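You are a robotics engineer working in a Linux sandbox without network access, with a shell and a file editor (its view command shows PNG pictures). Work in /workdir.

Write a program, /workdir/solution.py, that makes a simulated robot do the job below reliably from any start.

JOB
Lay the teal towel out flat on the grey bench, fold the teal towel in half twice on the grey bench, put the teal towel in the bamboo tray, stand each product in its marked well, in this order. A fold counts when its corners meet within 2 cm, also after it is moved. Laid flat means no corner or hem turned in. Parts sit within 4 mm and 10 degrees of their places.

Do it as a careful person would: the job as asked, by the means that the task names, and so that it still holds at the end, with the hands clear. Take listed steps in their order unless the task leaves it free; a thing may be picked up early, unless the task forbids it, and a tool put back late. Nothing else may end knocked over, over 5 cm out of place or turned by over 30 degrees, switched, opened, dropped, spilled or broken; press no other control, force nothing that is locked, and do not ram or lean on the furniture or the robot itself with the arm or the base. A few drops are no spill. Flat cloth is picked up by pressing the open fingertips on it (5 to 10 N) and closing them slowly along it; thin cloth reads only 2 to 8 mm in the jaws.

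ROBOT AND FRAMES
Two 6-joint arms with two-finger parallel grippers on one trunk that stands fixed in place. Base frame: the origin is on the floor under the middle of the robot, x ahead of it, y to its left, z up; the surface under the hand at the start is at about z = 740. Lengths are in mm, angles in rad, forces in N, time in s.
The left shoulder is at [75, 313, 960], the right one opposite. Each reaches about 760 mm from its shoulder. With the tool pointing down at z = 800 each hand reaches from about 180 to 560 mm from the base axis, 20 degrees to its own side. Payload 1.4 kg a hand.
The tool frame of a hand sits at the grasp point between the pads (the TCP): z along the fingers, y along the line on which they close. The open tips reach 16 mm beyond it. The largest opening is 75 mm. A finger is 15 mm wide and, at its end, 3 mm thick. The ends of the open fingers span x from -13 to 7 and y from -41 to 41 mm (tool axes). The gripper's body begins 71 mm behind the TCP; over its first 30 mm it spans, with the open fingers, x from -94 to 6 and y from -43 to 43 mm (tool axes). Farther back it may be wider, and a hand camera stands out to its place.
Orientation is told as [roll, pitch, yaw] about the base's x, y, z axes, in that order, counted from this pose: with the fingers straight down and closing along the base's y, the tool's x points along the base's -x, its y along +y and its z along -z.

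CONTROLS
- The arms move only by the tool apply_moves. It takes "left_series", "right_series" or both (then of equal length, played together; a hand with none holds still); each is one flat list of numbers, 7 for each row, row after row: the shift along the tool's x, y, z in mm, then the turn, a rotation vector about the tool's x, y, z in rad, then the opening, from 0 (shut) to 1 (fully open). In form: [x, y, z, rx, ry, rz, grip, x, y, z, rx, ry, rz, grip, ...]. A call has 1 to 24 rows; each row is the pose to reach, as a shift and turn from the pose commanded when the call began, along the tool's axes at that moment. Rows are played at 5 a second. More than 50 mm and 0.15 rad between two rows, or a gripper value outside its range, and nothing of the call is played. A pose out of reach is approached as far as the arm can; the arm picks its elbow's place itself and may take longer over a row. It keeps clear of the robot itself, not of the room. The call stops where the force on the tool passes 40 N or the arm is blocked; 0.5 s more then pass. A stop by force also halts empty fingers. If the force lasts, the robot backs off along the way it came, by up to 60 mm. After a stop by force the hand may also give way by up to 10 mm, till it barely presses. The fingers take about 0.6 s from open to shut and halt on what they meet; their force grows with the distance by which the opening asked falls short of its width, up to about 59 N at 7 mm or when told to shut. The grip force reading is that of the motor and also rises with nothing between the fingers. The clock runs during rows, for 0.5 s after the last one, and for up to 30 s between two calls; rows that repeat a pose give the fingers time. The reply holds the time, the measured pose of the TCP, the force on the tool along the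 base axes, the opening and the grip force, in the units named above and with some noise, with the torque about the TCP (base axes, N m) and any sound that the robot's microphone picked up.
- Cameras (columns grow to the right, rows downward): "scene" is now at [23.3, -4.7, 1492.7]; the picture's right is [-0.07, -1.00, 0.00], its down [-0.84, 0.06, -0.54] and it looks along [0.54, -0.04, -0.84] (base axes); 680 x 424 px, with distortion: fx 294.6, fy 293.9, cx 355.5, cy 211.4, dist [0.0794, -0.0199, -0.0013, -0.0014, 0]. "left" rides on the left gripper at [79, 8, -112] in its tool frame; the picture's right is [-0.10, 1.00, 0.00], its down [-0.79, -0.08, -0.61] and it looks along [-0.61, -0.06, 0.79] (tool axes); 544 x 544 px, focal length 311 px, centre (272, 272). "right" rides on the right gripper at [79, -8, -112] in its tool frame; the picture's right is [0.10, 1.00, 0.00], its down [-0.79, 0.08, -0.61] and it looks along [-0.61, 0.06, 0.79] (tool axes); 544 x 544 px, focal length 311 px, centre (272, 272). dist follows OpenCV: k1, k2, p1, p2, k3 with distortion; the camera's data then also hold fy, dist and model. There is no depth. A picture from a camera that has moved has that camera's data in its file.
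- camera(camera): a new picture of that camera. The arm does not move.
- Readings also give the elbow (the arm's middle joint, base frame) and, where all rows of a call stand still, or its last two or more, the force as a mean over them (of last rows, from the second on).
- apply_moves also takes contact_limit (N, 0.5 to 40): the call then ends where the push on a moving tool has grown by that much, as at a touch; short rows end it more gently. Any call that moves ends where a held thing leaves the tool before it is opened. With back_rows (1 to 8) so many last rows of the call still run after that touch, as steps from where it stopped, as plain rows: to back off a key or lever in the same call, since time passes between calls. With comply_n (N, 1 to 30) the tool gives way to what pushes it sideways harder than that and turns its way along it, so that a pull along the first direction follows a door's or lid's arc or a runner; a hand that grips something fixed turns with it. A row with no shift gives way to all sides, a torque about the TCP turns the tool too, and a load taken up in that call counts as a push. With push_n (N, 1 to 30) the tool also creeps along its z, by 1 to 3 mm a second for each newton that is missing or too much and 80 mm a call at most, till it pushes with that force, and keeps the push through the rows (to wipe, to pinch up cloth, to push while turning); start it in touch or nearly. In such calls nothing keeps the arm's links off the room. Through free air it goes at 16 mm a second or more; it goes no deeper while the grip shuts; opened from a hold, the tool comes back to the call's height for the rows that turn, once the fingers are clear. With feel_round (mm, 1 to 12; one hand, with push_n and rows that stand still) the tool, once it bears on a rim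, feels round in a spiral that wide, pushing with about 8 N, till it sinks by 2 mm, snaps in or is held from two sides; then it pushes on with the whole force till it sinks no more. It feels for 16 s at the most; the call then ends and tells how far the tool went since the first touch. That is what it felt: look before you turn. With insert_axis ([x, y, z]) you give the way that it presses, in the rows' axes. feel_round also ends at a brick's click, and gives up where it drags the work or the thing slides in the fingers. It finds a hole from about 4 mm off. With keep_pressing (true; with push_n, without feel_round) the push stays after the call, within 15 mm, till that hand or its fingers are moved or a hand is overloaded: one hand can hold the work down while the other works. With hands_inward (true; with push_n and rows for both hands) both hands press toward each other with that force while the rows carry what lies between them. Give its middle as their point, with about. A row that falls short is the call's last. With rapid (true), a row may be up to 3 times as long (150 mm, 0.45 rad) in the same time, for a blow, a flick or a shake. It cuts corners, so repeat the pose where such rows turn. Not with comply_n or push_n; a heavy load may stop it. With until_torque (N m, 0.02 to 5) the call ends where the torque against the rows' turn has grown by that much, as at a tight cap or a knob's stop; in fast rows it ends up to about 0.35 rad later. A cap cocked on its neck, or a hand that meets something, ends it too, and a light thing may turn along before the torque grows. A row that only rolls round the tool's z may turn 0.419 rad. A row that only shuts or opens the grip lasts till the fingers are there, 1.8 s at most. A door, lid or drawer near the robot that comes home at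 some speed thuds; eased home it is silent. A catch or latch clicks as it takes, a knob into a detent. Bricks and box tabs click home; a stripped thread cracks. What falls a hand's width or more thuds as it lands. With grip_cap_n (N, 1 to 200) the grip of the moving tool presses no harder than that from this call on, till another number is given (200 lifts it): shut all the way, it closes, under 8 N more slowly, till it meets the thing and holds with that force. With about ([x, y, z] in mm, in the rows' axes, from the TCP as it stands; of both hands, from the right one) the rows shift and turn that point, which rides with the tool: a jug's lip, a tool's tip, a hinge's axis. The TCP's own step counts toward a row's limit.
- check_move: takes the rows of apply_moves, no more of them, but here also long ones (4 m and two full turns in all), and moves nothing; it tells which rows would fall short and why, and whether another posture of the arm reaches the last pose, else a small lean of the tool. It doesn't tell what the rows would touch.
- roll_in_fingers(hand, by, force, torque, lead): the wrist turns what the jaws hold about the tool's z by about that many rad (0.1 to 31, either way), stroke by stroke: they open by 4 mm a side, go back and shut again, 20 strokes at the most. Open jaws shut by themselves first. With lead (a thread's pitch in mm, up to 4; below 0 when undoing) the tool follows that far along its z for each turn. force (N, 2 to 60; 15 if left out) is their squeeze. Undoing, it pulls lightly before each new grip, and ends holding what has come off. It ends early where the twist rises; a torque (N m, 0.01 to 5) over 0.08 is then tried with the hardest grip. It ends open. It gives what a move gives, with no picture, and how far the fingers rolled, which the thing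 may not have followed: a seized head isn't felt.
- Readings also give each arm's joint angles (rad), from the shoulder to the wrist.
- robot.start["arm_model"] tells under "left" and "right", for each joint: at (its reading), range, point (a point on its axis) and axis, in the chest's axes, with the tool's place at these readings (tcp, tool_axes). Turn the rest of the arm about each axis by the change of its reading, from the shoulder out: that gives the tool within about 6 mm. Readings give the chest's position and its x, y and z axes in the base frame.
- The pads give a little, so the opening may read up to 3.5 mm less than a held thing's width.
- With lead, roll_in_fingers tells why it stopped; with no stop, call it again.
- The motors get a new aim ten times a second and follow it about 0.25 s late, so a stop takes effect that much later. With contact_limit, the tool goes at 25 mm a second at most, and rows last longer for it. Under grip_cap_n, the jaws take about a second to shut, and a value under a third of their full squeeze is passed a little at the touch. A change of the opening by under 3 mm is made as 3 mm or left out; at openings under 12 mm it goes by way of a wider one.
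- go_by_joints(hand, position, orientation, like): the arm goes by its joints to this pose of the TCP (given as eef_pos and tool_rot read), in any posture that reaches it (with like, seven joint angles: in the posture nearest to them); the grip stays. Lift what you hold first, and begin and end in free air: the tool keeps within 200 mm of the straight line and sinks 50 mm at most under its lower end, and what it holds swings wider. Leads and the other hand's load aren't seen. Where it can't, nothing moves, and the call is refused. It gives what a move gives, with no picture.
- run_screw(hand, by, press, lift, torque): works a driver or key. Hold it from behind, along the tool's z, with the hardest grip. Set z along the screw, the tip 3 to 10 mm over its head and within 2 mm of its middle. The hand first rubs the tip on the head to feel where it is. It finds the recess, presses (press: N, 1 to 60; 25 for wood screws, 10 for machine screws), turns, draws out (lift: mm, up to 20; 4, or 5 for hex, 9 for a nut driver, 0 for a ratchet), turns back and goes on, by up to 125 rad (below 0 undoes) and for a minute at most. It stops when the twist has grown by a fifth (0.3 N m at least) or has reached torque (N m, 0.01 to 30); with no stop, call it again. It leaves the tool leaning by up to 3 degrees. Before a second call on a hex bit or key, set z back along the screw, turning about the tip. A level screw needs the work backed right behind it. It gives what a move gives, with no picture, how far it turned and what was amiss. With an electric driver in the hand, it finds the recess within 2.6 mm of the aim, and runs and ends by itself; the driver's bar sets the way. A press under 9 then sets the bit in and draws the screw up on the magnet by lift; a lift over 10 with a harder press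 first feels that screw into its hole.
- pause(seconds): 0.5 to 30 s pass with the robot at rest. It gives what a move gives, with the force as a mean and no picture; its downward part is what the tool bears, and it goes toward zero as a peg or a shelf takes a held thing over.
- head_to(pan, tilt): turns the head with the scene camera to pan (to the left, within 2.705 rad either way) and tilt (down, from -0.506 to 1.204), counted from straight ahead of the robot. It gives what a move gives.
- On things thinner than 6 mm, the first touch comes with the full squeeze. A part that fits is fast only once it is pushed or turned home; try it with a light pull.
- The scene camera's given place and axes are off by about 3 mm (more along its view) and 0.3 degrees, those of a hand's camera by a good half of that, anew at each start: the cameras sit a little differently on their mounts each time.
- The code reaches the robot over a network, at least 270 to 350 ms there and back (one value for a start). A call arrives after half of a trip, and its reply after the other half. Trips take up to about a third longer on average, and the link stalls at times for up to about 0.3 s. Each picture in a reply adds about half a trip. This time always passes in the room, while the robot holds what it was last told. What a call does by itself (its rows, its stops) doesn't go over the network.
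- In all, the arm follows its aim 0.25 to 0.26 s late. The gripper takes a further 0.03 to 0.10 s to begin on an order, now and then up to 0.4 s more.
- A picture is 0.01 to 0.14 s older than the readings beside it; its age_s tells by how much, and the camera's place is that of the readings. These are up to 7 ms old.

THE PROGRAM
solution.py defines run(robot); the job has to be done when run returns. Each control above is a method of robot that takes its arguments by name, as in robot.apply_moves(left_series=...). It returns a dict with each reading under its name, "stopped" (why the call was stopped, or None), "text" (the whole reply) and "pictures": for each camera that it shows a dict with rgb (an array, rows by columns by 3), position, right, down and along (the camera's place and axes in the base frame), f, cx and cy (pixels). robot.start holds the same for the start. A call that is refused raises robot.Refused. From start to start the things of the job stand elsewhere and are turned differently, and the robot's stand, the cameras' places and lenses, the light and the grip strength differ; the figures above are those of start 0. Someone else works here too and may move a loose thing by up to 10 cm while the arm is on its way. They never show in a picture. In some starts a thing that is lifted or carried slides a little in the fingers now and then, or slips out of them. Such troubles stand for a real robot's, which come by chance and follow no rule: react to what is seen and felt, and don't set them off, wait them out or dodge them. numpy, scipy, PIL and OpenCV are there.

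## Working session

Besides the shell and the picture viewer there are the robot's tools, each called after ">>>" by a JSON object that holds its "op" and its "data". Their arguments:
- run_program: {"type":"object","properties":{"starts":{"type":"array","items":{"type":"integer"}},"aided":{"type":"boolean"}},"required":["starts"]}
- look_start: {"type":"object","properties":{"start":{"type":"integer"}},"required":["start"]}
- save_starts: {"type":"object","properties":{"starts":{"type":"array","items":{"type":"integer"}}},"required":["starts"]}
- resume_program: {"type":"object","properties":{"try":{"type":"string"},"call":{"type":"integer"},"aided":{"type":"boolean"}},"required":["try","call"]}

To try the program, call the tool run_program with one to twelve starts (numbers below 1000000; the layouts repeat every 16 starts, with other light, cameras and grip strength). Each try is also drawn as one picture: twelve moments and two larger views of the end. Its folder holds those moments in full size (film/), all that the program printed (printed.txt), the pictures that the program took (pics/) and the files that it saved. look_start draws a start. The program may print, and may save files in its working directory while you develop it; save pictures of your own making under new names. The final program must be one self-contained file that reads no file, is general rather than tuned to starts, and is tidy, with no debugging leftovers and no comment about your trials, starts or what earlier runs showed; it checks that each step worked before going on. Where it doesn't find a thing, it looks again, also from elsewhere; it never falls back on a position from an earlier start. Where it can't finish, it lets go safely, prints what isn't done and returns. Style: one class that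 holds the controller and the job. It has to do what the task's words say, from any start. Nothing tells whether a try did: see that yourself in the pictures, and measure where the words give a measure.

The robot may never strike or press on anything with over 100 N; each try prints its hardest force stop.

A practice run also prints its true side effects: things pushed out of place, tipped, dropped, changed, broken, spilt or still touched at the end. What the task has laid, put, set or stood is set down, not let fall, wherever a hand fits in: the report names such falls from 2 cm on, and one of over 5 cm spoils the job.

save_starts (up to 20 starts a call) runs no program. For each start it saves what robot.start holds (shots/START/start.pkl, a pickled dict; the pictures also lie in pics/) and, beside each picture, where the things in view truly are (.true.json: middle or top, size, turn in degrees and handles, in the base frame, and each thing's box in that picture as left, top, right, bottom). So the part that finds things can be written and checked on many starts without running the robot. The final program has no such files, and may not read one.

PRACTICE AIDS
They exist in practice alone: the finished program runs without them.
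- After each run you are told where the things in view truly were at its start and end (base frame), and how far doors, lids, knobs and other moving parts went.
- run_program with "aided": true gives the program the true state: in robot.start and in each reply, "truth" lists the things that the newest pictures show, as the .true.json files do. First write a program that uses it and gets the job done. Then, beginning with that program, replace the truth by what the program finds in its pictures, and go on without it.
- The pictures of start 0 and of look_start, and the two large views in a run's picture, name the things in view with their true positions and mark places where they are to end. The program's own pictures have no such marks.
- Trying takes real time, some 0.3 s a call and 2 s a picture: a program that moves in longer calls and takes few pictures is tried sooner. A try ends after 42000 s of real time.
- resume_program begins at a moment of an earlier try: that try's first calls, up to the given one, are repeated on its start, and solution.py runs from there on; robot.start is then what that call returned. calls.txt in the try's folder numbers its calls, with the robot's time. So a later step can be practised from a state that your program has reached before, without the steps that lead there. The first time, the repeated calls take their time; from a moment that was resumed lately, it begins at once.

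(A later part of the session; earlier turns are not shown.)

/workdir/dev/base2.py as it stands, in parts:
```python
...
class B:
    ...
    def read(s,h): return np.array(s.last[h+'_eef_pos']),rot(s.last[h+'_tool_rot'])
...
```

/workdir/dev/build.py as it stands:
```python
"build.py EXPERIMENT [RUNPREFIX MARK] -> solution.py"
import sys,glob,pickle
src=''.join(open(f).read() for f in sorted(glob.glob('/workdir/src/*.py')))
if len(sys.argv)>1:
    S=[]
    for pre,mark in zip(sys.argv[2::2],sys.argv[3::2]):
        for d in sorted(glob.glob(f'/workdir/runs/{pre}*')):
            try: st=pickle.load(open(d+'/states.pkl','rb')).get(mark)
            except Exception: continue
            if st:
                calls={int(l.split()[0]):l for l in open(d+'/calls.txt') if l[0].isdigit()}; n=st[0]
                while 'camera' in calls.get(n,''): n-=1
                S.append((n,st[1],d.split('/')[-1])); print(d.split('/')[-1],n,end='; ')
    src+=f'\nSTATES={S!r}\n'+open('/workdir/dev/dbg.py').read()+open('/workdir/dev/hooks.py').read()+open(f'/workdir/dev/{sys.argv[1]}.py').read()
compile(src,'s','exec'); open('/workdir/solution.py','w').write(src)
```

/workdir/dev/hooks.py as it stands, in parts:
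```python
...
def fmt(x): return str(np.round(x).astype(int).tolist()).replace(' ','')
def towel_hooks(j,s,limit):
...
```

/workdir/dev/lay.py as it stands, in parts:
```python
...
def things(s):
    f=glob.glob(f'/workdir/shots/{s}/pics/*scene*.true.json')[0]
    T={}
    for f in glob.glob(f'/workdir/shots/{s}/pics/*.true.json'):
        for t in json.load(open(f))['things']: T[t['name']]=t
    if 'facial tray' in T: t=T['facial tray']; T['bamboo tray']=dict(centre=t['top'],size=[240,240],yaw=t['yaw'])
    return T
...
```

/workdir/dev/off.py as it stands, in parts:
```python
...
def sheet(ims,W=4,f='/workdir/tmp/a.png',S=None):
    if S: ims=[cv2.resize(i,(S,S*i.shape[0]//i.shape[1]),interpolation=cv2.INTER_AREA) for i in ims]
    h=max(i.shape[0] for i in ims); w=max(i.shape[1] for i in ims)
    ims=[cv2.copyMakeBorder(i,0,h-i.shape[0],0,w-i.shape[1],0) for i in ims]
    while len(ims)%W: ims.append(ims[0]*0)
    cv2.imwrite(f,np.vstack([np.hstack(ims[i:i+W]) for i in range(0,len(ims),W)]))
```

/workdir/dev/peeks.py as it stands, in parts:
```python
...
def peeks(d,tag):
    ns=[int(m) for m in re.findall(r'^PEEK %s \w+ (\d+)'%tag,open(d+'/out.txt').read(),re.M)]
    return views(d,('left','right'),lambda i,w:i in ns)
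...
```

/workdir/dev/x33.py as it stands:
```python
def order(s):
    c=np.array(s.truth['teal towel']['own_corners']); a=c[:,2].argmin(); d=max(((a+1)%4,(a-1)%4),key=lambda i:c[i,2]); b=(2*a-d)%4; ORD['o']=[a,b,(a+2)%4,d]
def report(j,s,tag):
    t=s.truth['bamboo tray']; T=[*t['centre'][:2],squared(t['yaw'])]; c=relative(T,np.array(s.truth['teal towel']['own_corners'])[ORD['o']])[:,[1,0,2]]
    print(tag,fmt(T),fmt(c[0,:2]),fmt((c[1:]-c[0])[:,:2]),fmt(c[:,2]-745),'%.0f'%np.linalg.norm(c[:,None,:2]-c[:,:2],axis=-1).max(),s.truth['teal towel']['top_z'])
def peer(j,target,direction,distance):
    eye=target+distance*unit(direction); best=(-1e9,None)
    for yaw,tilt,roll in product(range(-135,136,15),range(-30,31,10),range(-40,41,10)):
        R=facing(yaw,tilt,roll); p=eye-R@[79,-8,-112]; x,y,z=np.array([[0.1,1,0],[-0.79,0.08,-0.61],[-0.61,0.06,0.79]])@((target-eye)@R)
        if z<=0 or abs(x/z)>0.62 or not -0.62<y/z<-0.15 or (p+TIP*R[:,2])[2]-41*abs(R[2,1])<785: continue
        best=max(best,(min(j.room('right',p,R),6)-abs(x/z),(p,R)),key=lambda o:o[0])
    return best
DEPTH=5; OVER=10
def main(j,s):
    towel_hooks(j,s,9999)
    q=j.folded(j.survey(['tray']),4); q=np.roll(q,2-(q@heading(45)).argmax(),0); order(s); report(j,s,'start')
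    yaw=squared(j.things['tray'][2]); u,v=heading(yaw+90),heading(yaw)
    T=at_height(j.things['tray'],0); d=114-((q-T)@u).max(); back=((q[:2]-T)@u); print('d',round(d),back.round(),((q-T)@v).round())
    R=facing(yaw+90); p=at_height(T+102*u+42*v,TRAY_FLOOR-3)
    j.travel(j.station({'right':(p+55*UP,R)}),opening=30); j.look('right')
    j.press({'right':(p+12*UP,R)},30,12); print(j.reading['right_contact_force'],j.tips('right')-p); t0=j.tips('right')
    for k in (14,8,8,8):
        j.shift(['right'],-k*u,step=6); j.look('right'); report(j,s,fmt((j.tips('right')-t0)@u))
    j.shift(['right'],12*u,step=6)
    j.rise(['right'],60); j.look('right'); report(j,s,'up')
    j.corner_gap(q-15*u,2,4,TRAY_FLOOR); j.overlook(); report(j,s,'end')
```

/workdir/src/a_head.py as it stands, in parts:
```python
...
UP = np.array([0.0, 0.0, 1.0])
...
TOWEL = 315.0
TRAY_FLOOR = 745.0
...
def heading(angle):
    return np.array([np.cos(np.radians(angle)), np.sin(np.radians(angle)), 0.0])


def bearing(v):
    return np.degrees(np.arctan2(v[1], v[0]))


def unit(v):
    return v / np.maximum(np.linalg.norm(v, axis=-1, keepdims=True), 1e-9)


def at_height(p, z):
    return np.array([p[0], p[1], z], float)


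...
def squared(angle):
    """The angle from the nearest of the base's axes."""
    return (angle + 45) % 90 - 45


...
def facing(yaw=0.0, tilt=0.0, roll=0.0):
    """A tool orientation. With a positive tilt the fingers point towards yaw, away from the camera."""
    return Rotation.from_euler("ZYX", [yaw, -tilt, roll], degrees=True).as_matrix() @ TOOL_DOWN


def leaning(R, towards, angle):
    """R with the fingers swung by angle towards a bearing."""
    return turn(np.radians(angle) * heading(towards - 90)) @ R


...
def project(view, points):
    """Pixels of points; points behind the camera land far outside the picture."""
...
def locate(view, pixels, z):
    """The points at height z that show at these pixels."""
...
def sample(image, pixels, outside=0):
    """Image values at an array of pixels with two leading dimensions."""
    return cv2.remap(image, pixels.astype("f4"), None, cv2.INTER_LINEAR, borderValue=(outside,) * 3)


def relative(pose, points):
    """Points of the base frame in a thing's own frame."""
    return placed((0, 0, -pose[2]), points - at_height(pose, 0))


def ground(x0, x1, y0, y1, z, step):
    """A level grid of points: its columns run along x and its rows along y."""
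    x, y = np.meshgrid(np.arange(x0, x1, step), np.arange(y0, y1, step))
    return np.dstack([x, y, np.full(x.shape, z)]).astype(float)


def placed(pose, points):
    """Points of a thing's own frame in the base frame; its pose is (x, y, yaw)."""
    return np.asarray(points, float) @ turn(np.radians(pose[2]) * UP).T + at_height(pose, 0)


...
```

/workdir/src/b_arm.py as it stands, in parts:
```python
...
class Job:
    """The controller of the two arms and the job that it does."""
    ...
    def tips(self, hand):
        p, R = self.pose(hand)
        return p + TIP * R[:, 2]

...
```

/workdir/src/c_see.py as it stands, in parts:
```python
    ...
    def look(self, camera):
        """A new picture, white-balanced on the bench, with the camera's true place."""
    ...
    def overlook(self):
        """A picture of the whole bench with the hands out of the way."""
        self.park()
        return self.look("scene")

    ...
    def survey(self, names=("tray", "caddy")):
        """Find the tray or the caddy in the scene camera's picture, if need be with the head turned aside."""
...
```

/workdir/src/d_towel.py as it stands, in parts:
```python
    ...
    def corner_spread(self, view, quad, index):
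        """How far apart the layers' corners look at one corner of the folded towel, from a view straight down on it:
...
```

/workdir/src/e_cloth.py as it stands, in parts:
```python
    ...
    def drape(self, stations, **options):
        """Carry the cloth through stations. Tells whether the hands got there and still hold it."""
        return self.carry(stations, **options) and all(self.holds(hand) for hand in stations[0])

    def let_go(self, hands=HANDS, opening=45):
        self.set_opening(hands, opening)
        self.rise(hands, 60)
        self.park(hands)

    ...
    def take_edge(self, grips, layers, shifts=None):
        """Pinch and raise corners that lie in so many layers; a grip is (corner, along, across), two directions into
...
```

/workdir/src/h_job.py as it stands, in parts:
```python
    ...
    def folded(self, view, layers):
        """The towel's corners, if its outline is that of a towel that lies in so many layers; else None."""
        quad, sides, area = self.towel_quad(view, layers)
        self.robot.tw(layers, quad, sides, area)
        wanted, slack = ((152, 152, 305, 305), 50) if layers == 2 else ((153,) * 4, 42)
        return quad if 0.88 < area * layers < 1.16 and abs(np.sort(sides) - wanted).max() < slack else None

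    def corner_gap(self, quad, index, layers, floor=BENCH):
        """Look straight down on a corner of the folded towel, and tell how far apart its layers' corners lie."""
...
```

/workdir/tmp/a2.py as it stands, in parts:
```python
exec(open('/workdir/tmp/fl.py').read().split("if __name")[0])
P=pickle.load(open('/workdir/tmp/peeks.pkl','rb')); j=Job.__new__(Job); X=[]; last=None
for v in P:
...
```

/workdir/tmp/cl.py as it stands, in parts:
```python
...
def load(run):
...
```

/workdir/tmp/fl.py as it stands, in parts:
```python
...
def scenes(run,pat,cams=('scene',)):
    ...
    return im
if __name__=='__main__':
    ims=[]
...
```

```bash
cd /workdir && cp -r src src_bak_90 && python3 - <<'E'
s=open('dev/x33.py').read()
a=s.index("def peer(")
s=s[:a]+'''def main(j,s):
    towel_hooks(j,s,9999)
    q=j.folded(j.survey(['tray']),4); q=np.roll(q,2-(q@heading(45)).argmax(),0); order(s); report(j,s,'start')
    yaw=squared(j.things['tray'][2]); u,v=heading(yaw+90),heading(yaw)
    along, across = unit(q[3] - q[0]), unit(q[1] - q[0])
    holding = j.take_edge({"right": (q[0], along, across)}, 4)
    middle = at_height(j.things['tray'], 0) + (holding["right"][0] - TOWEL / 4) * heading(yaw)
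    way = [(at_height(j.tips("right"), 790), leaning(facing(bearing(across)), bearing(along), -12))]
    way += [(middle + back * heading(yaw + 90) + z * UP, leaning(facing(yaw), yaw + 90, lean))
                    for back, z, lean in ((110, 820, -12), (-35, 805, -12), (-55, 775, -12), (-52, 756, 25),(-30,756,25),(-15,756,25))]
    for part in (way[:4],way[4:5],way[5:6],way[6:]):
        j.drape([{"right": spot} for spot in part], step=12 if len(part)>1 else 6); j.look('scene'); report(j,s,fmt(j.tips('right')-part[-1][0]))
    j.let_go(["right"], 55); q=j.folded(j.overlook(),4); report(j,s,'end'); q=np.roll(q,2-(q@heading(45)).argmax(),0)
    j.corner_gap(q,2,4,TRAY_FLOOR)
'''
open('dev/x34.py','w').write(s)
E
python3 dev/build.py x34 086_start216 tw181
```

```text
086_start216 180; 
```

>>> {"op": "resume_program", "data": {"try": "086_start216", "call": 180, "aided": true}}

```text
start 216: the program ran to its end; ended at 466 s after 29 calls; force stops 0; side effects: none; picture: runs/091_start216/film.png
truly, at the start (base frame, mm): teal towel middle [404.0, 1.0, 758.0], its own corners [[280.0, -23.0, 743.0], [403.0, -98.0, 743.0], [526.0, -28.0, 743.0], [370.0, 110.0, 743.0]], 35% lying open; grey bench top [600.0, -55.0, 740.0], turned -90.0 degrees; facial tray top [355.0, -404.0, 745.0], turned -66.0 degrees; facial caddy middle [671.0, 267.0, 750.0], turned -168.0 degrees; small cleanser bottle middle [465.0, 250.0, 792.0], turned -95.0 degrees; small toner bottle middle [459.0, 182.0, 788.0], turned -95.0 degrees; small serum bottle middle [471.0, 318.0, 781.0], turned -95.0 degrees; small mask jar middle [391.0, 188.0, 769.0], turned -95.0 degrees; small cream jar middle [403.0, 324.0, 768.0], turned -95.0 degrees; small eye gel vial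 middle [397.0, 256.0, 776.0], turned -95.0 degrees; goods board middle [431.0, 253.0, 744.0], turned -95.0 degrees; bamboo tray middle [355.0, -404.0, 751.0], turned -66.0 degrees
truly, at the end (base frame, mm): teal towel middle [299.0, -84.0, 752.0], its own corners [[355.0, 4.0, 743.0], [350.0, 14.0, 748.0], [352.0, 19.0, 754.0], [349.0, -16.0, 770.0]], 27% lying open; grey bench top [600.0, -55.0, 740.0], turned -90.0 degrees; facial tray top [355.0, -404.0, 745.0], turned -66.0 degrees; facial caddy middle [671.0, 267.0, 750.0], turned -168.0 degrees; small cleanser bottle middle [465.0, 250.0, 792.0], turned -95.0 degrees; small toner bottle middle [459.0, 182.0, 788.0], turned -95.0 degrees; small serum bottle middle [471.0, 318.0, 781.0], turned -95.0 degrees; small mask jar middle [391.0, 188.0, 769.0], turned -95.0 degrees; small cream jar middle [403.0, 324.0, 768.0], turned -95.0 degrees; small eye gel vial middle [397.0, 256.0, 776.0], turned -95.0 degrees; bamboo tray middle [355.0, -404.0, 751.0], turned -66.0 degrees; goods board middle [431.0, 253.0, 744.0], turned -95.0 degrees
start [355,-404,24] [378,209] [[10,1],[11,8],[0,1]] [-2,3,9,25] 13 771.0
EXC TypeError("'NoneType' object is not subscriptable")
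```

```bash
cd /workdir; cat > tmp/tv.py <<'E'
"tv.py RUN:lo:hi ... views rectified on the tray"
exec(open('/workdir/tmp/fl.py').read().split("if __name")[0])
ims=[]
for run in sys.argv[1:]:
  for j,v in scenes(run,os.environ.get('P',''),os.environ.get('C','scene,right').split(',')):
    T=j.things['tray']*[1,1,0]+[0,0,squared(j.things['tray'][2])]
    if v['c'] is None or abs(relative(T,v['c'])[:,:2]).max()>150: continue
    g=placed(T,ground(-140,140,-140,140,760,float(os.environ.get('S',0.9))).transpose(1,0,2)[::-1,::-1]); im=np.ascontiguousarray((sample(v['rgb'],project(v,g))[...,::-1]*250).clip(0,255).astype('u1'))
    cv2.putText(im,'%s:%d'%(v['run'],v['n']),(2,12),0,0.45,(0,0,255),1,cv2.LINE_AA); ims.append(im)
sheet(ims,int(os.environ.get('W',6)))
E
python3 tmp/tv.py 091_216
```

```text
Traceback (most recent call last):
  File "/workdir/tmp/tv.py", line 10, in <module>
    sheet(ims,int(os.environ.get('W',6)))
    ~~~~~^^^^^^^^^^^^^^^^^^^^^^^^^^^^^^^^
  File "<string>", line 21, in sheet
ValueError: max() iterable argument is empty
```

View /workdir/tmp/a.png

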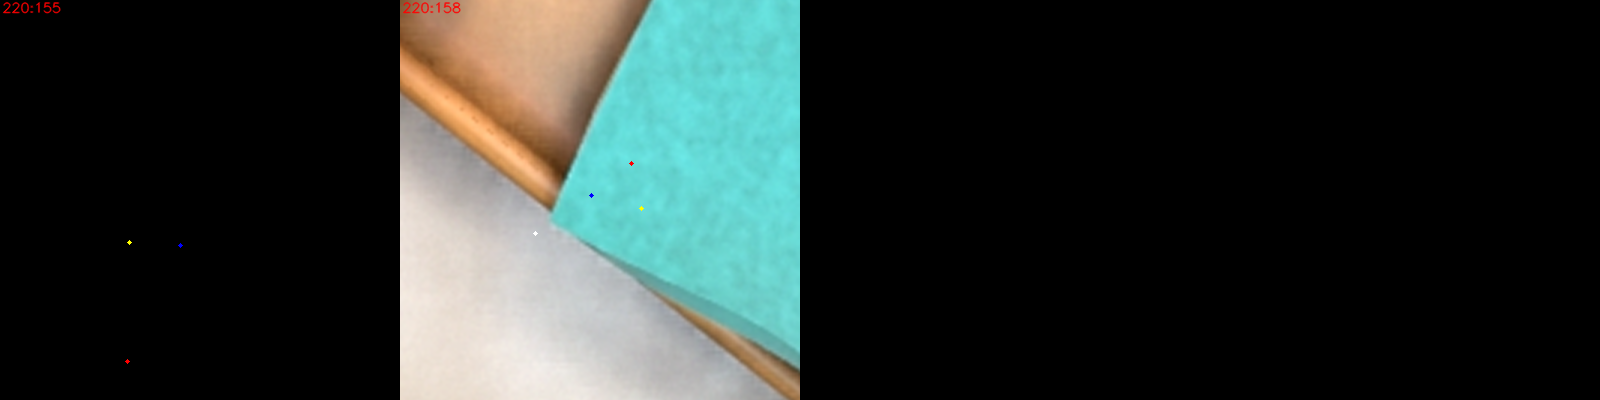

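```bash
cd /workdir && cut -c1-190 runs/091_start216/out.txt; sed -n '/MARK tw181/,/MARK tw193/p' runs/086_start216/out.txt | cut -c1-190; grep -h "peel" runs/08[3-6]*/out.txt | awk '{print $NF}' | tr '\n' ' '
```

```text
RESUME 086_start216 0.5000000000000568 ['stopped', 'text', 'clock', 'left_eef_pos', 'left_tool_rot', 'left_contact_force', 'left_mean force', 'left_wrist_torque']
181 cam scene look/overlook/survey [[392, 26, 743], [389, 36, 748], [395, 39, 754], [393, 26, 770]] 771.0 0.27
TW 4 [[249.0, -132.0, 752.0], [402.0, -126.0, 752.0], [397.0, 34.0, 752.0], [237.0, 11.0, 752.0]] [153. 161. 162. 143.] 0.267 [[392.0, 26.0, 743.0], [389.0, 36.0, 748.0], [395.0, 39.0, 754.0
==== MARK tw181 181 411.2 1
182 416.2 carry/travel/take_edge r tips [ 321.5 -126.2  821. ] err [-2.6 -3.   3.1] [-0.3  0.   0.3] F [7.0, 1.3, 0.3] gap 74.5
183 cam right look/take_edge/_run_code [[392, 26, 743], [389, 36, 748], [395, 39, 754], [393, 26, 770]] 771.0 0.27
184 418.3 press/pinch/take_edge r tips [ 319.2 -128.3  775.4] err [-1.6 -0.6  3.4] [-0.2 -0.1  0.2] F [1.3, 0.8, 1.8] gap 47.6
185 420.3 press/pinch/take_edge r tips [ 320.6 -128.1  749.8] err [-1.7 -1.   9.9] [-0.2  0.2  0.2] F [-0.9, 0.1, 5.1] gap 47.6
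186 423.9 pinch/take_edge/_run_code r tips [ 321.2 -103.2  755. ] err [ 0.6  2.3 15.1] [ 2.7  0.2 -0.4] F [-0.5, -2.5, 5.0] gap 6.9
187 426.6 carry/peel/take_edge r tips [320.6 -90.8 781.6] err [-0.1  4.   4.6] [ 1.5 -0.3  0.3] F [-0.8, -2.0, -0.1] gap 4.6
188 428.6 take_edge/_run_code r tips [ 318.7 -125.9  765.5] err [-2.   1.8  3.5] [-0.3  0.1 -0.1] F [-0.4, 1.2, 0.7] gap 4.4
189 430.4 set_opening/take_edge/_run_code r tips [ 319.1 -126.8  765.6] err [-1.6  1.   3.6] [-0.3  0.1 -0.2] F [-0.7, 1.2, 0.9] gap 48.1
190 431.6 carry/rise/take_edge r tips [ 316.2 -127.   793.5] err [-2.9 -0.2 -0. ] [-0.3  0.2 -0.1] F [3.5, 0.4, -3.4] gap 48.1
191 432.9 shift/take_edge r tips [ 318.3 -127.   823.7] err [-0.9 -0.2  0.2] [-0.2 -0.1 -0.2] F [0.4, -0.2, -0.2] gap 75.0
192 cam right look/take_edge/_run_code [[383, 20, 743], [379, 30, 748], [384, 34, 754], [378, 8, 770]] 772.0 0.28
193 435.0 press/pinch/take_edge r tips [ 321.3 -142.5  776.2] err [-0.6 -0.8  4.3] [-0.3 -0.1 -0.1] F [-1.5, 0.3, 1.4] gap 54.1
194 437.1 press/pinch/take_edge r tips [ 322.1 -141.6  752.1] err [-0.3 -0.8 12.2] [-0.2 -0.1 -0.1] F [-1.8, -1.2, 8.8] gap 53.8
195 440.8 pinch/take_edge/_run_code r tips [ 323.4 -115.1  751.1] err [ 2.8  1.5 11.4] [ 1.6 -0.3 -0.5] F [0.4, -1.8, 4.3] gap 4.8
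196 443.4 carry/peel/take_edge r tips [ 322.1 -107.3  777.2] err [-0.7 -0.4  4.1] [ 0.4 -0.3  0. ] F [-1.8, -2.2, -0.1] gap 4.6
197 445.5 take_edge/_run_code r tips [ 320.6 -142.5  764.8] err [-1.2 -0.7  2.8] [-0.5  0.1 -0. ] F [2.6, 1.5, -1.3] gap 4.6
198 446.9 set_opening/take_edge/_run_code r tips [ 320.5 -143.5  764.1] err [-1.3 -1.7  2.1] [-0.4 -0.  -0. ] F [0.7, 0.0, -1.3] gap 54.3
199 448.2 carry/rise/take_edge r tips [ 317.9 -145.3  792.4] err [-2.6 -1.8  0.3] [-0.4  0.  -0. ] F [1.1, 1.1, 0.3] gap 54.3
200 449.4 shift/take_edge r tips [ 318.6 -145.3  822. ] err [-2.  -1.8 -0. ] [-0.2 -0.2 -0. ] F [-0.3, 0.2, -1.1] gap 75.0
201 cam right look/take_edge/_run_code [[366, 16, 743], [361, 26, 748], [363, 31, 754], [359, -1, 769]] 773.0 0.27
202 451.5 press/pinch/take_edge r tips [ 307.2 -152.8  775.6] err [-2.1 -1.   3.6] [-0.4 -0.3  0.1] F [-0.3, 1.0, 1.0] gap 60.0
203 453.6 press/pinch/take_edge r tips [ 308.5 -151.   754.9] err [-2.8 -0.4 14.9] [ 0.   0.1 -0. ] F [-2.1, -1.2, 9.6] gap 59.8
204 457.3 pinch/take_edge/_run_code r tips [ 311.2 -121.2  750.4] err [ 1.9  2.2 10.7] [ 1.5 -0.2 -0.5] F [2.3, -1.8, 3.9] gap 4.4
205 459.9 carry/peel/take_edge r tips [ 310.6 -111.2  776.1] err [0.  1.6 3.8] [ 1.2 -0.1 -0.1] F [2.7, 2.3, -0.3] gap 3.9
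206 461.9 take_edge/_run_code r tips [ 308.3 -154.9  764.2] err [-1.  -2.9  2.3] [-1.1 -0.3 -0.2] F [0.9, 0.4, -0.5] gap 3.9
207 463.4 set_opening/take_edge/_run_code r tips [ 306.7 -154.3  764. ] err [-2.6 -2.5  2. ] [-0.3  0.   0.1] F [-0.3, 0.6, 0.2] gap 60.0
208 464.7 carry/rise/take_edge r tips [ 304.  -156.5  792.1] err [-2.7 -2.1  0.2] [-0.4  0.1  0. ] F [-1.5, 0.5, -2.1] gap 60.0
209 465.9 shift/take_edge r tips [ 303.9 -156.1  823.2] err [-2.8 -1.8  1.3] [-0.1 -0.2  0.2] F [0.7, -0.2, -2.3] gap 75.0
Traceback (most recent call last):
  File "solution.py", line 1979, in run
    try: main(j,spy)
         ~~~~^^^^^^^
  File "solution.py", line 2034, in main
    middle = at_height(j.things['tray'], 0) + (holding["right"][0] - TOWEL / 4) * heading(yaw)
                                               ~~~~~~~^^^^^^^^^
TypeError: 'NoneType' object is not subscriptable

==== MARK tw181 181 411.2 837
182 416.0 carry/travel/take_edge r tips [ 322.8 -125.4  822.6] err [-1.2 -2.2  4.6] [ 0.1 -0.4 -0.3] F [0.8, 0.8, 1.4] gap 74.5
183 cam right look/take_edge/put_in_tray [[392, 26, 743], [389, 36, 748], [395, 39, 754], [393, 26, 770]] 771.0 0.27
184 418.2 press/pinch/take_edge r tips [ 319.3 -129.3  776. ] err [-1.6 -0.7  4. ] [-0.2 -0.1 -0. ] F [-0.2, -0.3, 0.9] gap 47.6
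185 420.3 press/pinch/take_edge r tips [ 320.9 -128.7  750. ] err [-1.5 -0.9 10. ] [-0.2  0.1  0.1] F [-1.3, -0.3, 6.2] gap 47.6
186 423.9 pinch/take_edge/put_in_tray r tips [ 321.  -103.6  754. ] err [ 0.2  2.8 14.1] [ 2.4  0.3 -0.5] F [2.4, -2.1, 4.7] gap 7.6
187 426.6 carry/peel/take_edge r tips [319.5 -93.5 779.4] err [-0.8  1.8  3.4] [ 1.  -0.3 -0. ] F [-0.7, -0.8, 0.5] gap 6.2
188 432.2 carry/drape/put_in_tray r tips [ 320.6 -337.5  820.1] err [-5.4  1.1  3.6] [ 0.1  0.1 -0.4] F [-1.0, 1.6, -0.8] gap 6.2
189 437.1 carry/drape/put_in_tray r tips [ 382.6 -460.   773.1] err [ 5.  -4.2  6.2] [-1.5 -1.4  0.3] F [-6.1, 4.0, 2.0] gap 3.9
190 438.6 set_opening/let_go/put_in_tray r tips [ 381.5 -458.8  772.6] err [ 3.8 -3.1  5.7] [-1.1 -1.4  0.1] F [-0.6, 0.6, 1.0] gap 55.4
191 440.0 carry/rise/let_go r tips [ 379.  -458.2  833.2] err [-2.4  0.7  0.6] [-0.2  0.3  0.1] F [-1.3, 2.0, -2.2] gap 55.4
192 443.3 carry/travel/park r tips [ 261.8 -470.1  946.8] err [ 1.7 -0.1  2.8] [ 0.2 -0.3  0.3] F [1.4, 0.2, 0.4] gap 55.4
193 cam scene look/overlook/survey [[387, -311, 748], [381, -300, 753], [381, -293, 759], [387, -316, 774]] 779.0 0.27
TW 4 [[331.0, -509.0, 752.0], [453.0, -450.0, 752.0], [385.0, -301.0, 752.0], [255.0, -378.0, 752.0]] [135. 163. 151. 150.] 0.25 [[387.0, -311.0, 748.0], [381.0, -300.0, 753.0], [381.0, -293
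==== MARK tw193 193 443.3 916
6.5 6.9 7.3 6.8 8.0 7.1 6.2 6.5 5.1 8.4 
```

```bash
cd /workdir && grep -l "fd \|rh " runs/*/printed.txt | xargs cat | cut -c1-330; echo; sed -i 's/^    holding = j.take_edge/    PINCHES[4]=(12,76,60,14,20,0,5.3)\n&/' dev/x34.py && python3 dev/build.py x34 086_start216 tw181
```

```text
82 98 f1 [[4,3],[-9,2]] m10 m5|f2 [[4,6],[-3,2],[-20,0]] 24|st [[3,3],[0,3],[-12,8]] 15|top 15.4 [[2,-10],[5,-11],[-1,-10]]|rh 10.0 [[11,-19],[9,-21],[13,-23]]|rs 3.3 [[0,0],[0,-1],[-2,-2]]|fd 8.8 [[-1,0],[-14,5],[-17,4]]|fs 6.8 [[0,1],[-1,0],[-2,0]]|h180 2.1 h180 5.2 h180 3.4 97 f1 [[9,-3],[-17,11]] m22 m2|f2 [[10,-2],[0,6],[-1

086_start216 180; 
```

>>> {"op": "resume_program", "data": {"try": "086_start216", "call": 180, "aided": true}}

```text
start 216: the program ran to its end; ended at 455 s after 22 calls; force stops 0; side effects: none; picture: runs/092_start216/film.png
truly, at the start (base frame, mm): teal towel middle [404.0, 1.0, 758.0], its own corners [[280.0, -23.0, 743.0], [403.0, -98.0, 743.0], [526.0, -28.0, 743.0], [370.0, 110.0, 743.0]], 35% lying open; grey bench top [600.0, -55.0, 740.0], turned -90.0 degrees; facial tray top [355.0, -404.0, 745.0], turned -66.0 degrees; facial caddy middle [671.0, 267.0, 750.0], turned -168.0 degrees; small cleanser bottle middle [465.0, 250.0, 792.0], turned -95.0 degrees; small toner bottle middle [459.0, 182.0, 788.0], turned -95.0 degrees; small serum bottle middle [471.0, 318.0, 781.0], turned -95.0 degrees; small mask jar middle [391.0, 188.0, 769.0], turned -95.0 degrees; small cream jar middle [403.0, 324.0, 768.0], turned -95.0 degrees; small eye gel vial middle [397.0, 256.0, 776.0], turned -95.0 degrees; goods board middle [431.0, 253.0, 744.0], turned -95.0 degrees; bamboo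 tray middle [355.0, -404.0, 751.0], turned -66.0 degrees
truly, at the end (base frame, mm): teal towel middle [346.0, -396.0, 757.0], its own corners [[380.0, -303.0, 748.0], [377.0, -296.0, 754.0], [381.0, -290.0, 759.0], [390.0, -307.0, 772.0]], 28% lying open; grey bench top [600.0, -55.0, 740.0], turned -90.0 degrees; facial tray top [341.0, -389.0, 745.0], turned -66.0 degrees; facial caddy middle [671.0, 267.0, 750.0], turned -168.0 degrees; small cleanser bottle middle [465.0, 250.0, 792.0], turned -95.0 degrees; small toner bottle middle [459.0, 182.0, 788.0], turned -95.0 degrees; small serum bottle middle [471.0, 318.0, 781.0], turned -95.0 degrees; small mask jar middle [391.0, 188.0, 769.0], turned -95.0 degrees; small cream jar middle [403.0, 324.0, 768.0], turned -95.0 degrees; small eye gel vial middle [397.0, 256.0, 776.0], turned -95.0 degrees; bamboo tray middle [341.0, -389.0, 751.0], turned -66.0 degrees; goods board middle [431.0, 253.0, 744.0], turned -95.0 degrees
start [355,-404,24] [378,209] [[10,1],[11,8],[0,1]] [-2,3,9,25] 13 771.0
[-5,3,5] [355,-404,24] [60,71] [[8,0],[12,7],[-1,6]] [3,9,14,28] 14 803.0
[7,-6,13] [355,-404,24] [60,71] [[8,0],[11,6],[-3,4]] [3,9,14,29] 15 792.0
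[12,-10,8] [352,-402,23] [63,70] [[7,0],[12,6],[-2,3]] [3,9,14,28] 14 788.0
[6,-9,8] [341,-389,24] [63,71] [[8,0],[11,6],[-3,4]] [3,9,14,29] 15 788.0
end [341,-389,24] [63,71] [[8,0],[11,6],[-8,8]] [3,9,14,27] 19 781.0
TRAY[-6,8] [[8,0],[11,7],[-8,7]] 19 m20 h3|
```

```bash
cd /workdir && for d in runs/08[3-6]*; do grep -h "press/smooth.* r tips" $d/out.txt | sed -n 2p | sed 's/.*tips \[ *//;s/\].*//' | awk '{printf "%s ",$3}'; done; echo; grep " r tips" runs/089_start220/out.txt | cut -c1-170; python3 tmp/tv.py 092_216 089_220
```

```text
741.5 740.3 743.6 743.8 739.4 742.8 742.8 741.5 745.4 743.3 747.5 745.8 742.8 741.3 744.9 743.6 741.9 741.1 742.3 744.9 740.3 744.2 742.8 743. 
139 326.9 carry/travel/park r tips [ 262.  -472.7  943.3] err [ 2.  -2.5 -0.7] [-0.6  0.1  0.4] F [1.8, -0.6, 0.4] gap 75.0
141 333.0 carry/travel r tips [ 417.7 -522.   797.5] err [0.5 0.3 2.5] [-0.3 -0.   0.3] F [1.3, -2.8, 1.9] gap 75.0
143 334.7 press/_run_code r tips [ 416.9 -523.3  779.2] err [-0.4 -1.1  3.2] [-0.2  0.1  0.2] F [0.6, 0.2, 0.8] gap 75.0
144 336.5 press/_run_code r tips [ 417.8 -522.6  752.8] err [ 0.1 -1.5  2.8] [-0.3  0.   0.1] F [0.1, 0.0, 0.8] gap 75.0
145 339.5 shift/_run_code r tips [ 446.8 -474.3  749.8] err [-0.1 -3.3 -0.2] [-0.1  0.1 -0.3] F [0.9, -2.5, 0.4] gap 75.0
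147 341.5 shift/_run_code r tips [ 450.8 -466.9  749.3] err [-0.2 -2.8 -0.7] [-0.   0.  -0.2] F [-1.6, -1.2, -0.2] gap 75.0
149 343.4 shift/_run_code r tips [ 454.2 -460.4  749.4] err [-0.8 -3.2 -0.6] [-0.1  0.2 -0.3] F [-1.2, -1.7, 0.5] gap 75.0
151 345.3 shift/_run_code r tips [ 457.9 -453.   749.6] err [-1.1 -2.7 -0.4] [-0.1  0.1 -0.3] F [0.0, -1.1, -0.6] gap 75.0
153 347.2 shift/_run_code r tips [ 453.8 -460.   749.3] err [ 0.8  0.7 -0.7] [-0.1  0.2 -0.2] F [1.8, -0.9, -0.5] gap 75.0
154 348.7 carry/rise r tips [ 453.5 -457.7  805. ] err [-0.2  2.2 -4.3] [ 0.1  0.3 -0.1] F [-1.2, 0.5, -2.4] gap 75.0
156 354.9 carry/travel/corner_gap r tips [ 522.7 -355.3  897.8] err [ 1.1 -0.2  1.8] [ 0.3 -0.7 -0.2] F [-7.3, 0.2, -1.0] gap 75.0
157 358.3 carry/travel/corner_gap r tips [ 553.3 -307.2  803.9] err [-0.2 -1.2  1.9] [-0.1 -0.1 -0.1] F [1.7, 0.0, -0.5] gap 75.0
159 363.9 carry/travel/park r tips [ 262.6 -472.9  943. ] err [ 2.6 -2.8 -1. ] [-0.4  0.   0.2] F [1.5, -0.6, 0.1] gap 75.0
```

View /workdir/tmp/a.png

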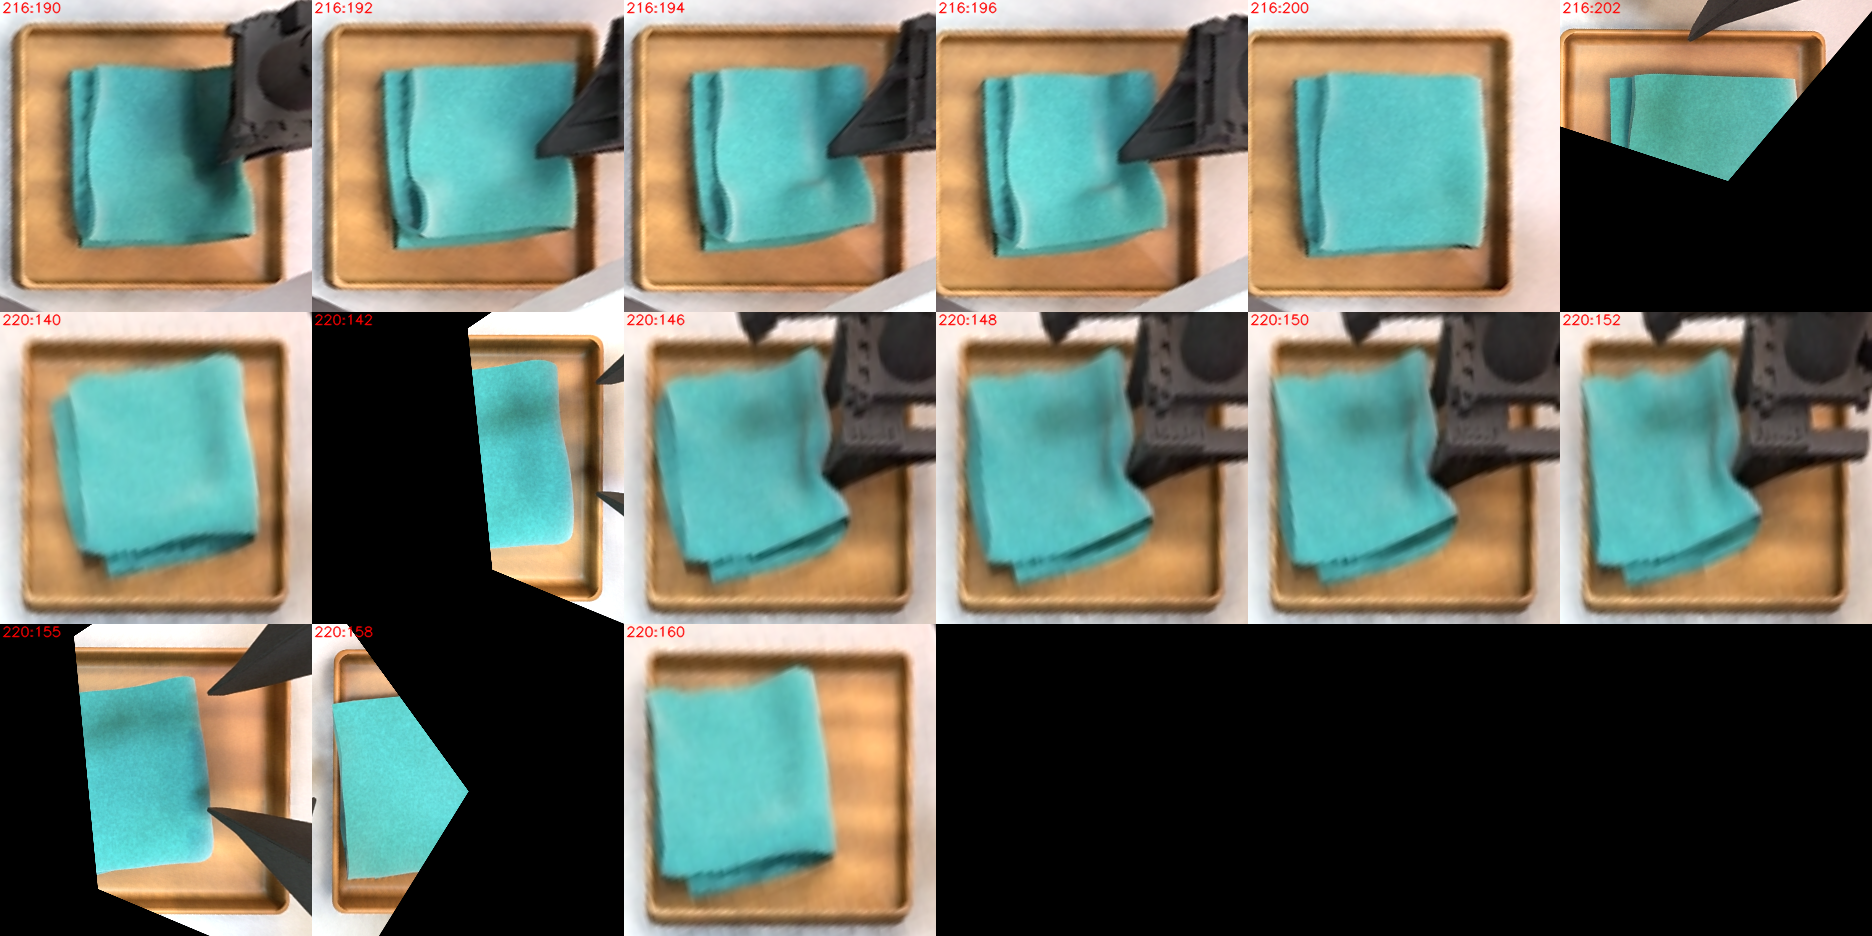

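```bash
cd /workdir && cat > tmp/pv.py <<'E'
exec(open('/workdir/tmp/fl.py').read().split("if __name")[0])
P=pickle.load(open('/workdir/tmp/peeks.pkl','rb')); ims=[]; j=Job.__new__(Job)
for v in P:
    if v['kind']!=sys.argv[1]: continue
    v=dict(v,rgb=v['rgb'].astype('f4')); q=v['quad']; F=unit(q[3]-q[[2,0]]); g=ground(-55,20,-55,20,0,1/3); im=(sample(v['rgb'],project(v,q[3]+g[...,:2]@F))[...,::-1]*250).clip(0,255).astype('u1').copy()
    c=v['c']; e=np.linalg.norm(c[:,None,:2]-c[:,:2],axis=-1).max()
    for k,p in enumerate((locate(v,project(v,c),q[0,2])-q[3])[:,:2]@np.linalg.inv(F[:,:2])): cv2.circle(im,tuple(((p+55)*3).astype(int)),2,[(0,0,255),(0,255,255),(255,0,0),(255,255,255)][k],-1)
    cv2.putText(im,'%s:%d true %.0f m %.0f'%(v['run'],v['n'],e,j.corner_spread(v,q,3)),(2,12),0,0.45,(0,0,0),1,cv2.LINE_AA); ims.append(im)
sheet(ims[int(sys.argv[2]):int(sys.argv[3])],8)
E
python3 tmp/pv.py f2 1 41
```

```text
(no output)
```

View /workdir/tmp/a.png

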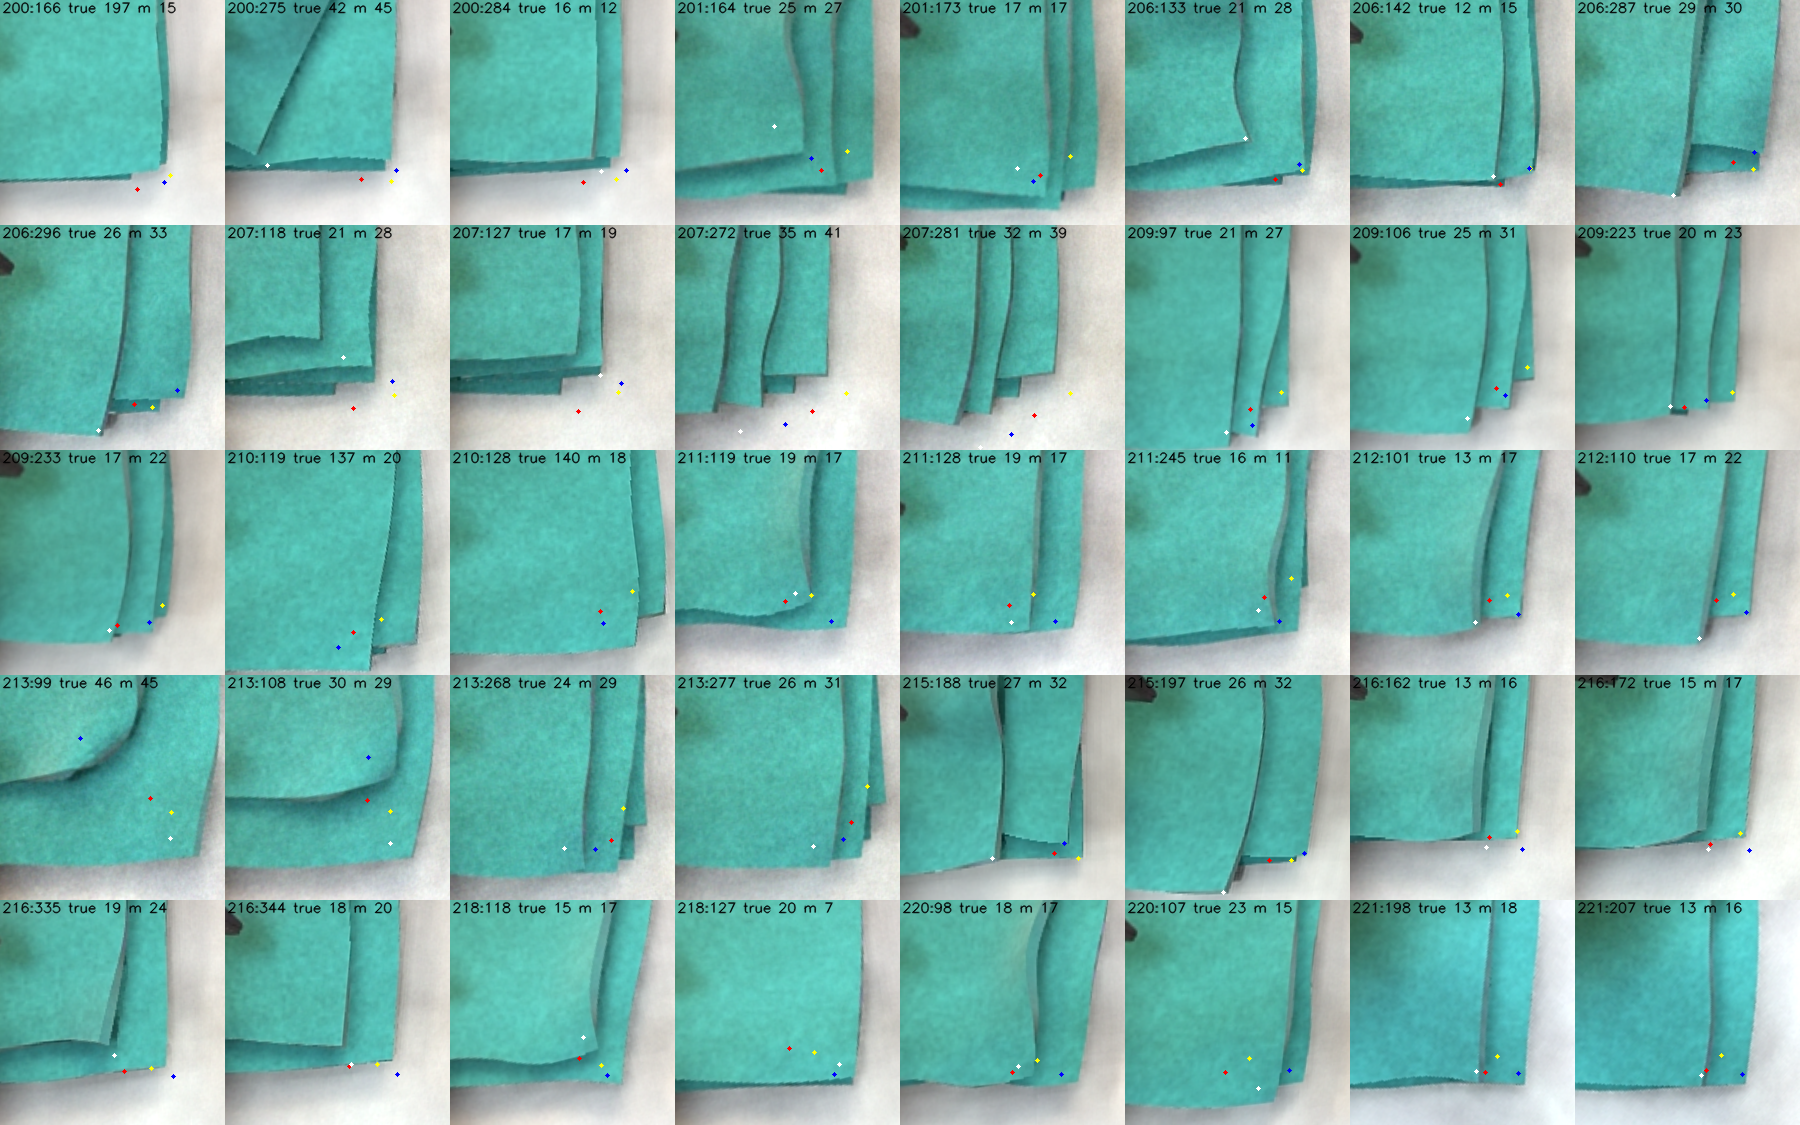

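```bash
cd /workdir && cat > tmp/a3.py <<'E'
exec(open('/workdir/tmp/fl.py').read().split("if __name")[0])
P=pickle.load(open('/workdir/tmp/peeks.pkl','rb')); j=Job.__new__(Job); out=[]; ims=[]
for v in P:
    v=dict(v,rgb=v['rgb'].astype('f4'),clear=v['clear'].astype('f4')); q=v['quad']; c=v['c']; e=np.linalg.norm(c[:,None,:2]-c[:,:2],axis=-1).max()
    if np.linalg.norm((v['eye']-q[3])[:2])>60: continue
    grid=ground(-125,-40,-125,-25,0,1); px=project(v,q[3]+grid[...,:2]@unit(q[3]-q[[2,0]]))
    g=np.log(sample(v['rgb'],px)[...,1]+.03); ok=cv2.erode((sample(v['clear'],px)>.99).astype('u1'),np.ones((13,13)))>0
    d=abs(cv2.GaussianBlur(g,(0,0),1)-cv2.GaussianBlur(g,(0,0),3))*ok
    out.append((int((d>0.03).sum()),int((d>0.05).sum()),round(e),v['run'],v['n'],round(ok.mean(),2))); ims.append(cv2.resize((d*3000).clip(0,255).astype('u1'),None,fx=1.5,fy=1.5)[...,None].repeat(3,2))
print(*sorted(out)[::-1][:14],sep='\n'); print(min(o[-1] for o in out))
E
python3 tmp/a3.py
```

```text
(1158, 890, 191, '200', 157, np.float64(0.52))
(1041, 794, 197, '200', 166, np.float64(0.5))
(1017, 695, 137, '210', 119, np.float64(0.59))
(947, 650, 140, '210', 128, np.float64(0.54))
(117, 0, 13, '221', 207, np.float64(0.87))
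(108, 0, 13, '221', 198, np.float64(0.82))
(86, 13, 32, '207', 281, np.float64(0.31))
(77, 7, 19, '216', 335, np.float64(0.35))
(77, 3, 15, '218', 118, np.float64(0.6))
(69, 20, 27, '215', 188, np.float64(0.33))
(66, 7, 29, '206', 287, np.float64(0.42))
(60, 7, 42, '200', 275, np.float64(0.39))
(59, 1, 21, '209', 97, np.float64(0.38))
(59, 0, 46, '213', 99, np.float64(0.6))
0.0
```

```bash
cd /workdir && for d in runs/086*; do echo "${d: -3} $(cat $d/printed.txt | sed -E 's/\[\[[-0-9,]+\],\[[-0-9,]+\],\[[-0-9,]+\]\]//g')"; done
```

```text
210  33 R23/5n1+L24/4 92  96 b0 95 D-174:5,3 98 f1 [[12,-7],[-16,4]] m20 m13|g4,6  137 m17 h31|  140 m14 h30|r38:5 l41:0 l46:5 AGAIN 382  93  97 f1 [[-13,17],[-17,2]] m20 m24|r41:17 r46:8 r39:4 l41:3 AGAIN 551  46 D-179:5,4 53 D-6:9,3 48 R32/4n1-L7/3 78 EXC RuntimeError('long')
211  33 R18/4n1+L26/5 80  93 D-176:4,4s 98  100 f1 [[10,-3],[-9,8]] m15 m14|g7,12  19 m14 h19|  19 m13 h24|r38:8 r31:0 r36:6 r29:0 r34:5 l41:4 AGAIN 432  97  99 f1 [[9,-8],[-13,4]] m16 m15|g4,8  16 m9 h11|TRAY[6,-5]  30 m20 h-12|r38:5 R10/5n1+R21/5n1+R10/5n1..+L14/75+L6/5AGAIN 788  50 EXC RuntimeError('long')
212  33 R18/3n1+L20/4 94  99 f1 [[8,-3],[-7,-3]] m18 m11|g7,8  13 m14 h17|  17 m19 h7|TRAY[-3,-11]  20 m17 h13|True 321 
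213  33 R22/4n1+L19/3 88  99 f1 [[9,5],[9,-22]] m27 m5|g4,5  46 m37 h-32|  30 m24 h-11|r38:3 l41:4 AGAIN 316  92  96 b0 100  100 f1 [[6,-21],[-17,2]] m20 m22|r41:5 l41:2 l46:4 AGAIN 502  87  96 f1 [[5,-12],[-11,3]] m13 m15|g6,13  24 m24 h-1|  26 m25 h-18|r38:2 r43:9 r36:10 r29:2 r34:5 l41:4 AGAIN 804  49 EXC RuntimeError('long')
214  34 R23/2n1+L20/4 85  93 D3:4,5 97 f1 [[-2,-46],[-23,-1]] m25 m33|r41:4 l41:5 AGAIN 323  84  94 b0 99  98 R28/5n1+L26/5 89  95 b0 96  97 D178:5,6 95  98 b1 94 EXC RuntimeError('long')
215  33 R19/5n1+L15/4 88  96 f1 [[12,-58],[-26,-3]] m24 m32|r41:6 r34:0 r39:2 r44:4 l41:4 AGAIN 264  78 D-177:6,4 97  99 f1 [[9,1],[-15,-2]] m19 m5|g5,8  27 m26 h14|  26 m26 h5|r38:5 l41:5 AGAIN 527  62 D-156:4,6 64 D0:5,5 68 D-84:5,5 98  99 EXC RuntimeError('long')
216  33 R20/5n1+L20/4 83  91 R29/75 90  91 D-178:7,5s 96 f1 [[10,-2],[-11,-4]] m16 m5|g7,9  13 m14 h22|  15 m14 h17|TRAY[-3,0]  24 m25 h4|r38:4 R10/4n1-L25/4AGAIN 519  74 D0:7,4 73 D-157:5,6s 96  100 f1 [[9,-4],[-16,12]] m22 m13|g6,6  19 m20 h18|  18 m17 h22|r38:3 l41:0 l46:8 l39:5 AGAIN 915  32 EXC RuntimeError('long')
217  33 R19/4n1+L26/4 87  96 f1 [[7,-16],[-22,6]] m24 m24|r41:4 l41:4 AGAIN 228  82  90 D-177:5,4s 97  99 f1 [[18,-26],[-26,0]] m28 m30|r41:7 r34:4 l41:0 l46:0 l51:4 AGAIN 471  40 D5:4,4 44 R27/4n1....+L18/4 57 D-83:4,4s 82 EXC RuntimeError('long')
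218  33 R21/4n1+L21/4 80  93 D-174:4,4s 96  99 f1 [[9,1],[-17,17]] m22 m5|g7,6  15 m14 h17|  20 m6 h17|TRAY[11,4]  33 m7 h46|r38:0 r43:4 R10/4n1-R10/4n1..-R4/4n1+L6/4AGAIN 517  59 D11:2,3 88  92 D-172:6,4 94  98 b2 94 D11:4,4 98 EXC RuntimeError('long')
219  33 R21/4n1+L24/2...-L32/3 50 R31/4 63 R11/75 63 R0/3n0. 29 R12/4n1+L13/75+L12/7 49 R11/5n1+L12/4 62 R11/4n1. 33 R29/4 30 R11/2n1-L9/4 38 EXC RuntimeError('long')
220  33 R19/4n1+L17/4 90  98 f1 [[7,-5],[-12,2]] m16 m15|g6,7  18 m14 h23|  23 m12 h18|TRAY[6,-7]  30 m13 h14|True 321 
221  34 R17/5n1+L17/4 95  99 f1 [[4,-61],[-15,-57]] m33r41:4 l41:7 l34:4 AGAIN 276  85  87 D177:5,4 98  100 f1 [[4,-6],[-16,9]] m18 m10|g6,6  13 m15 h18|  13 m13 h21|r38:5 l41:3 AGAIN 593  59 R30/75 59 R12/75 59 R0/4n1. 39 R32/75 39 R7/6n0.+L10/7 31 EXC RuntimeError('long')
```

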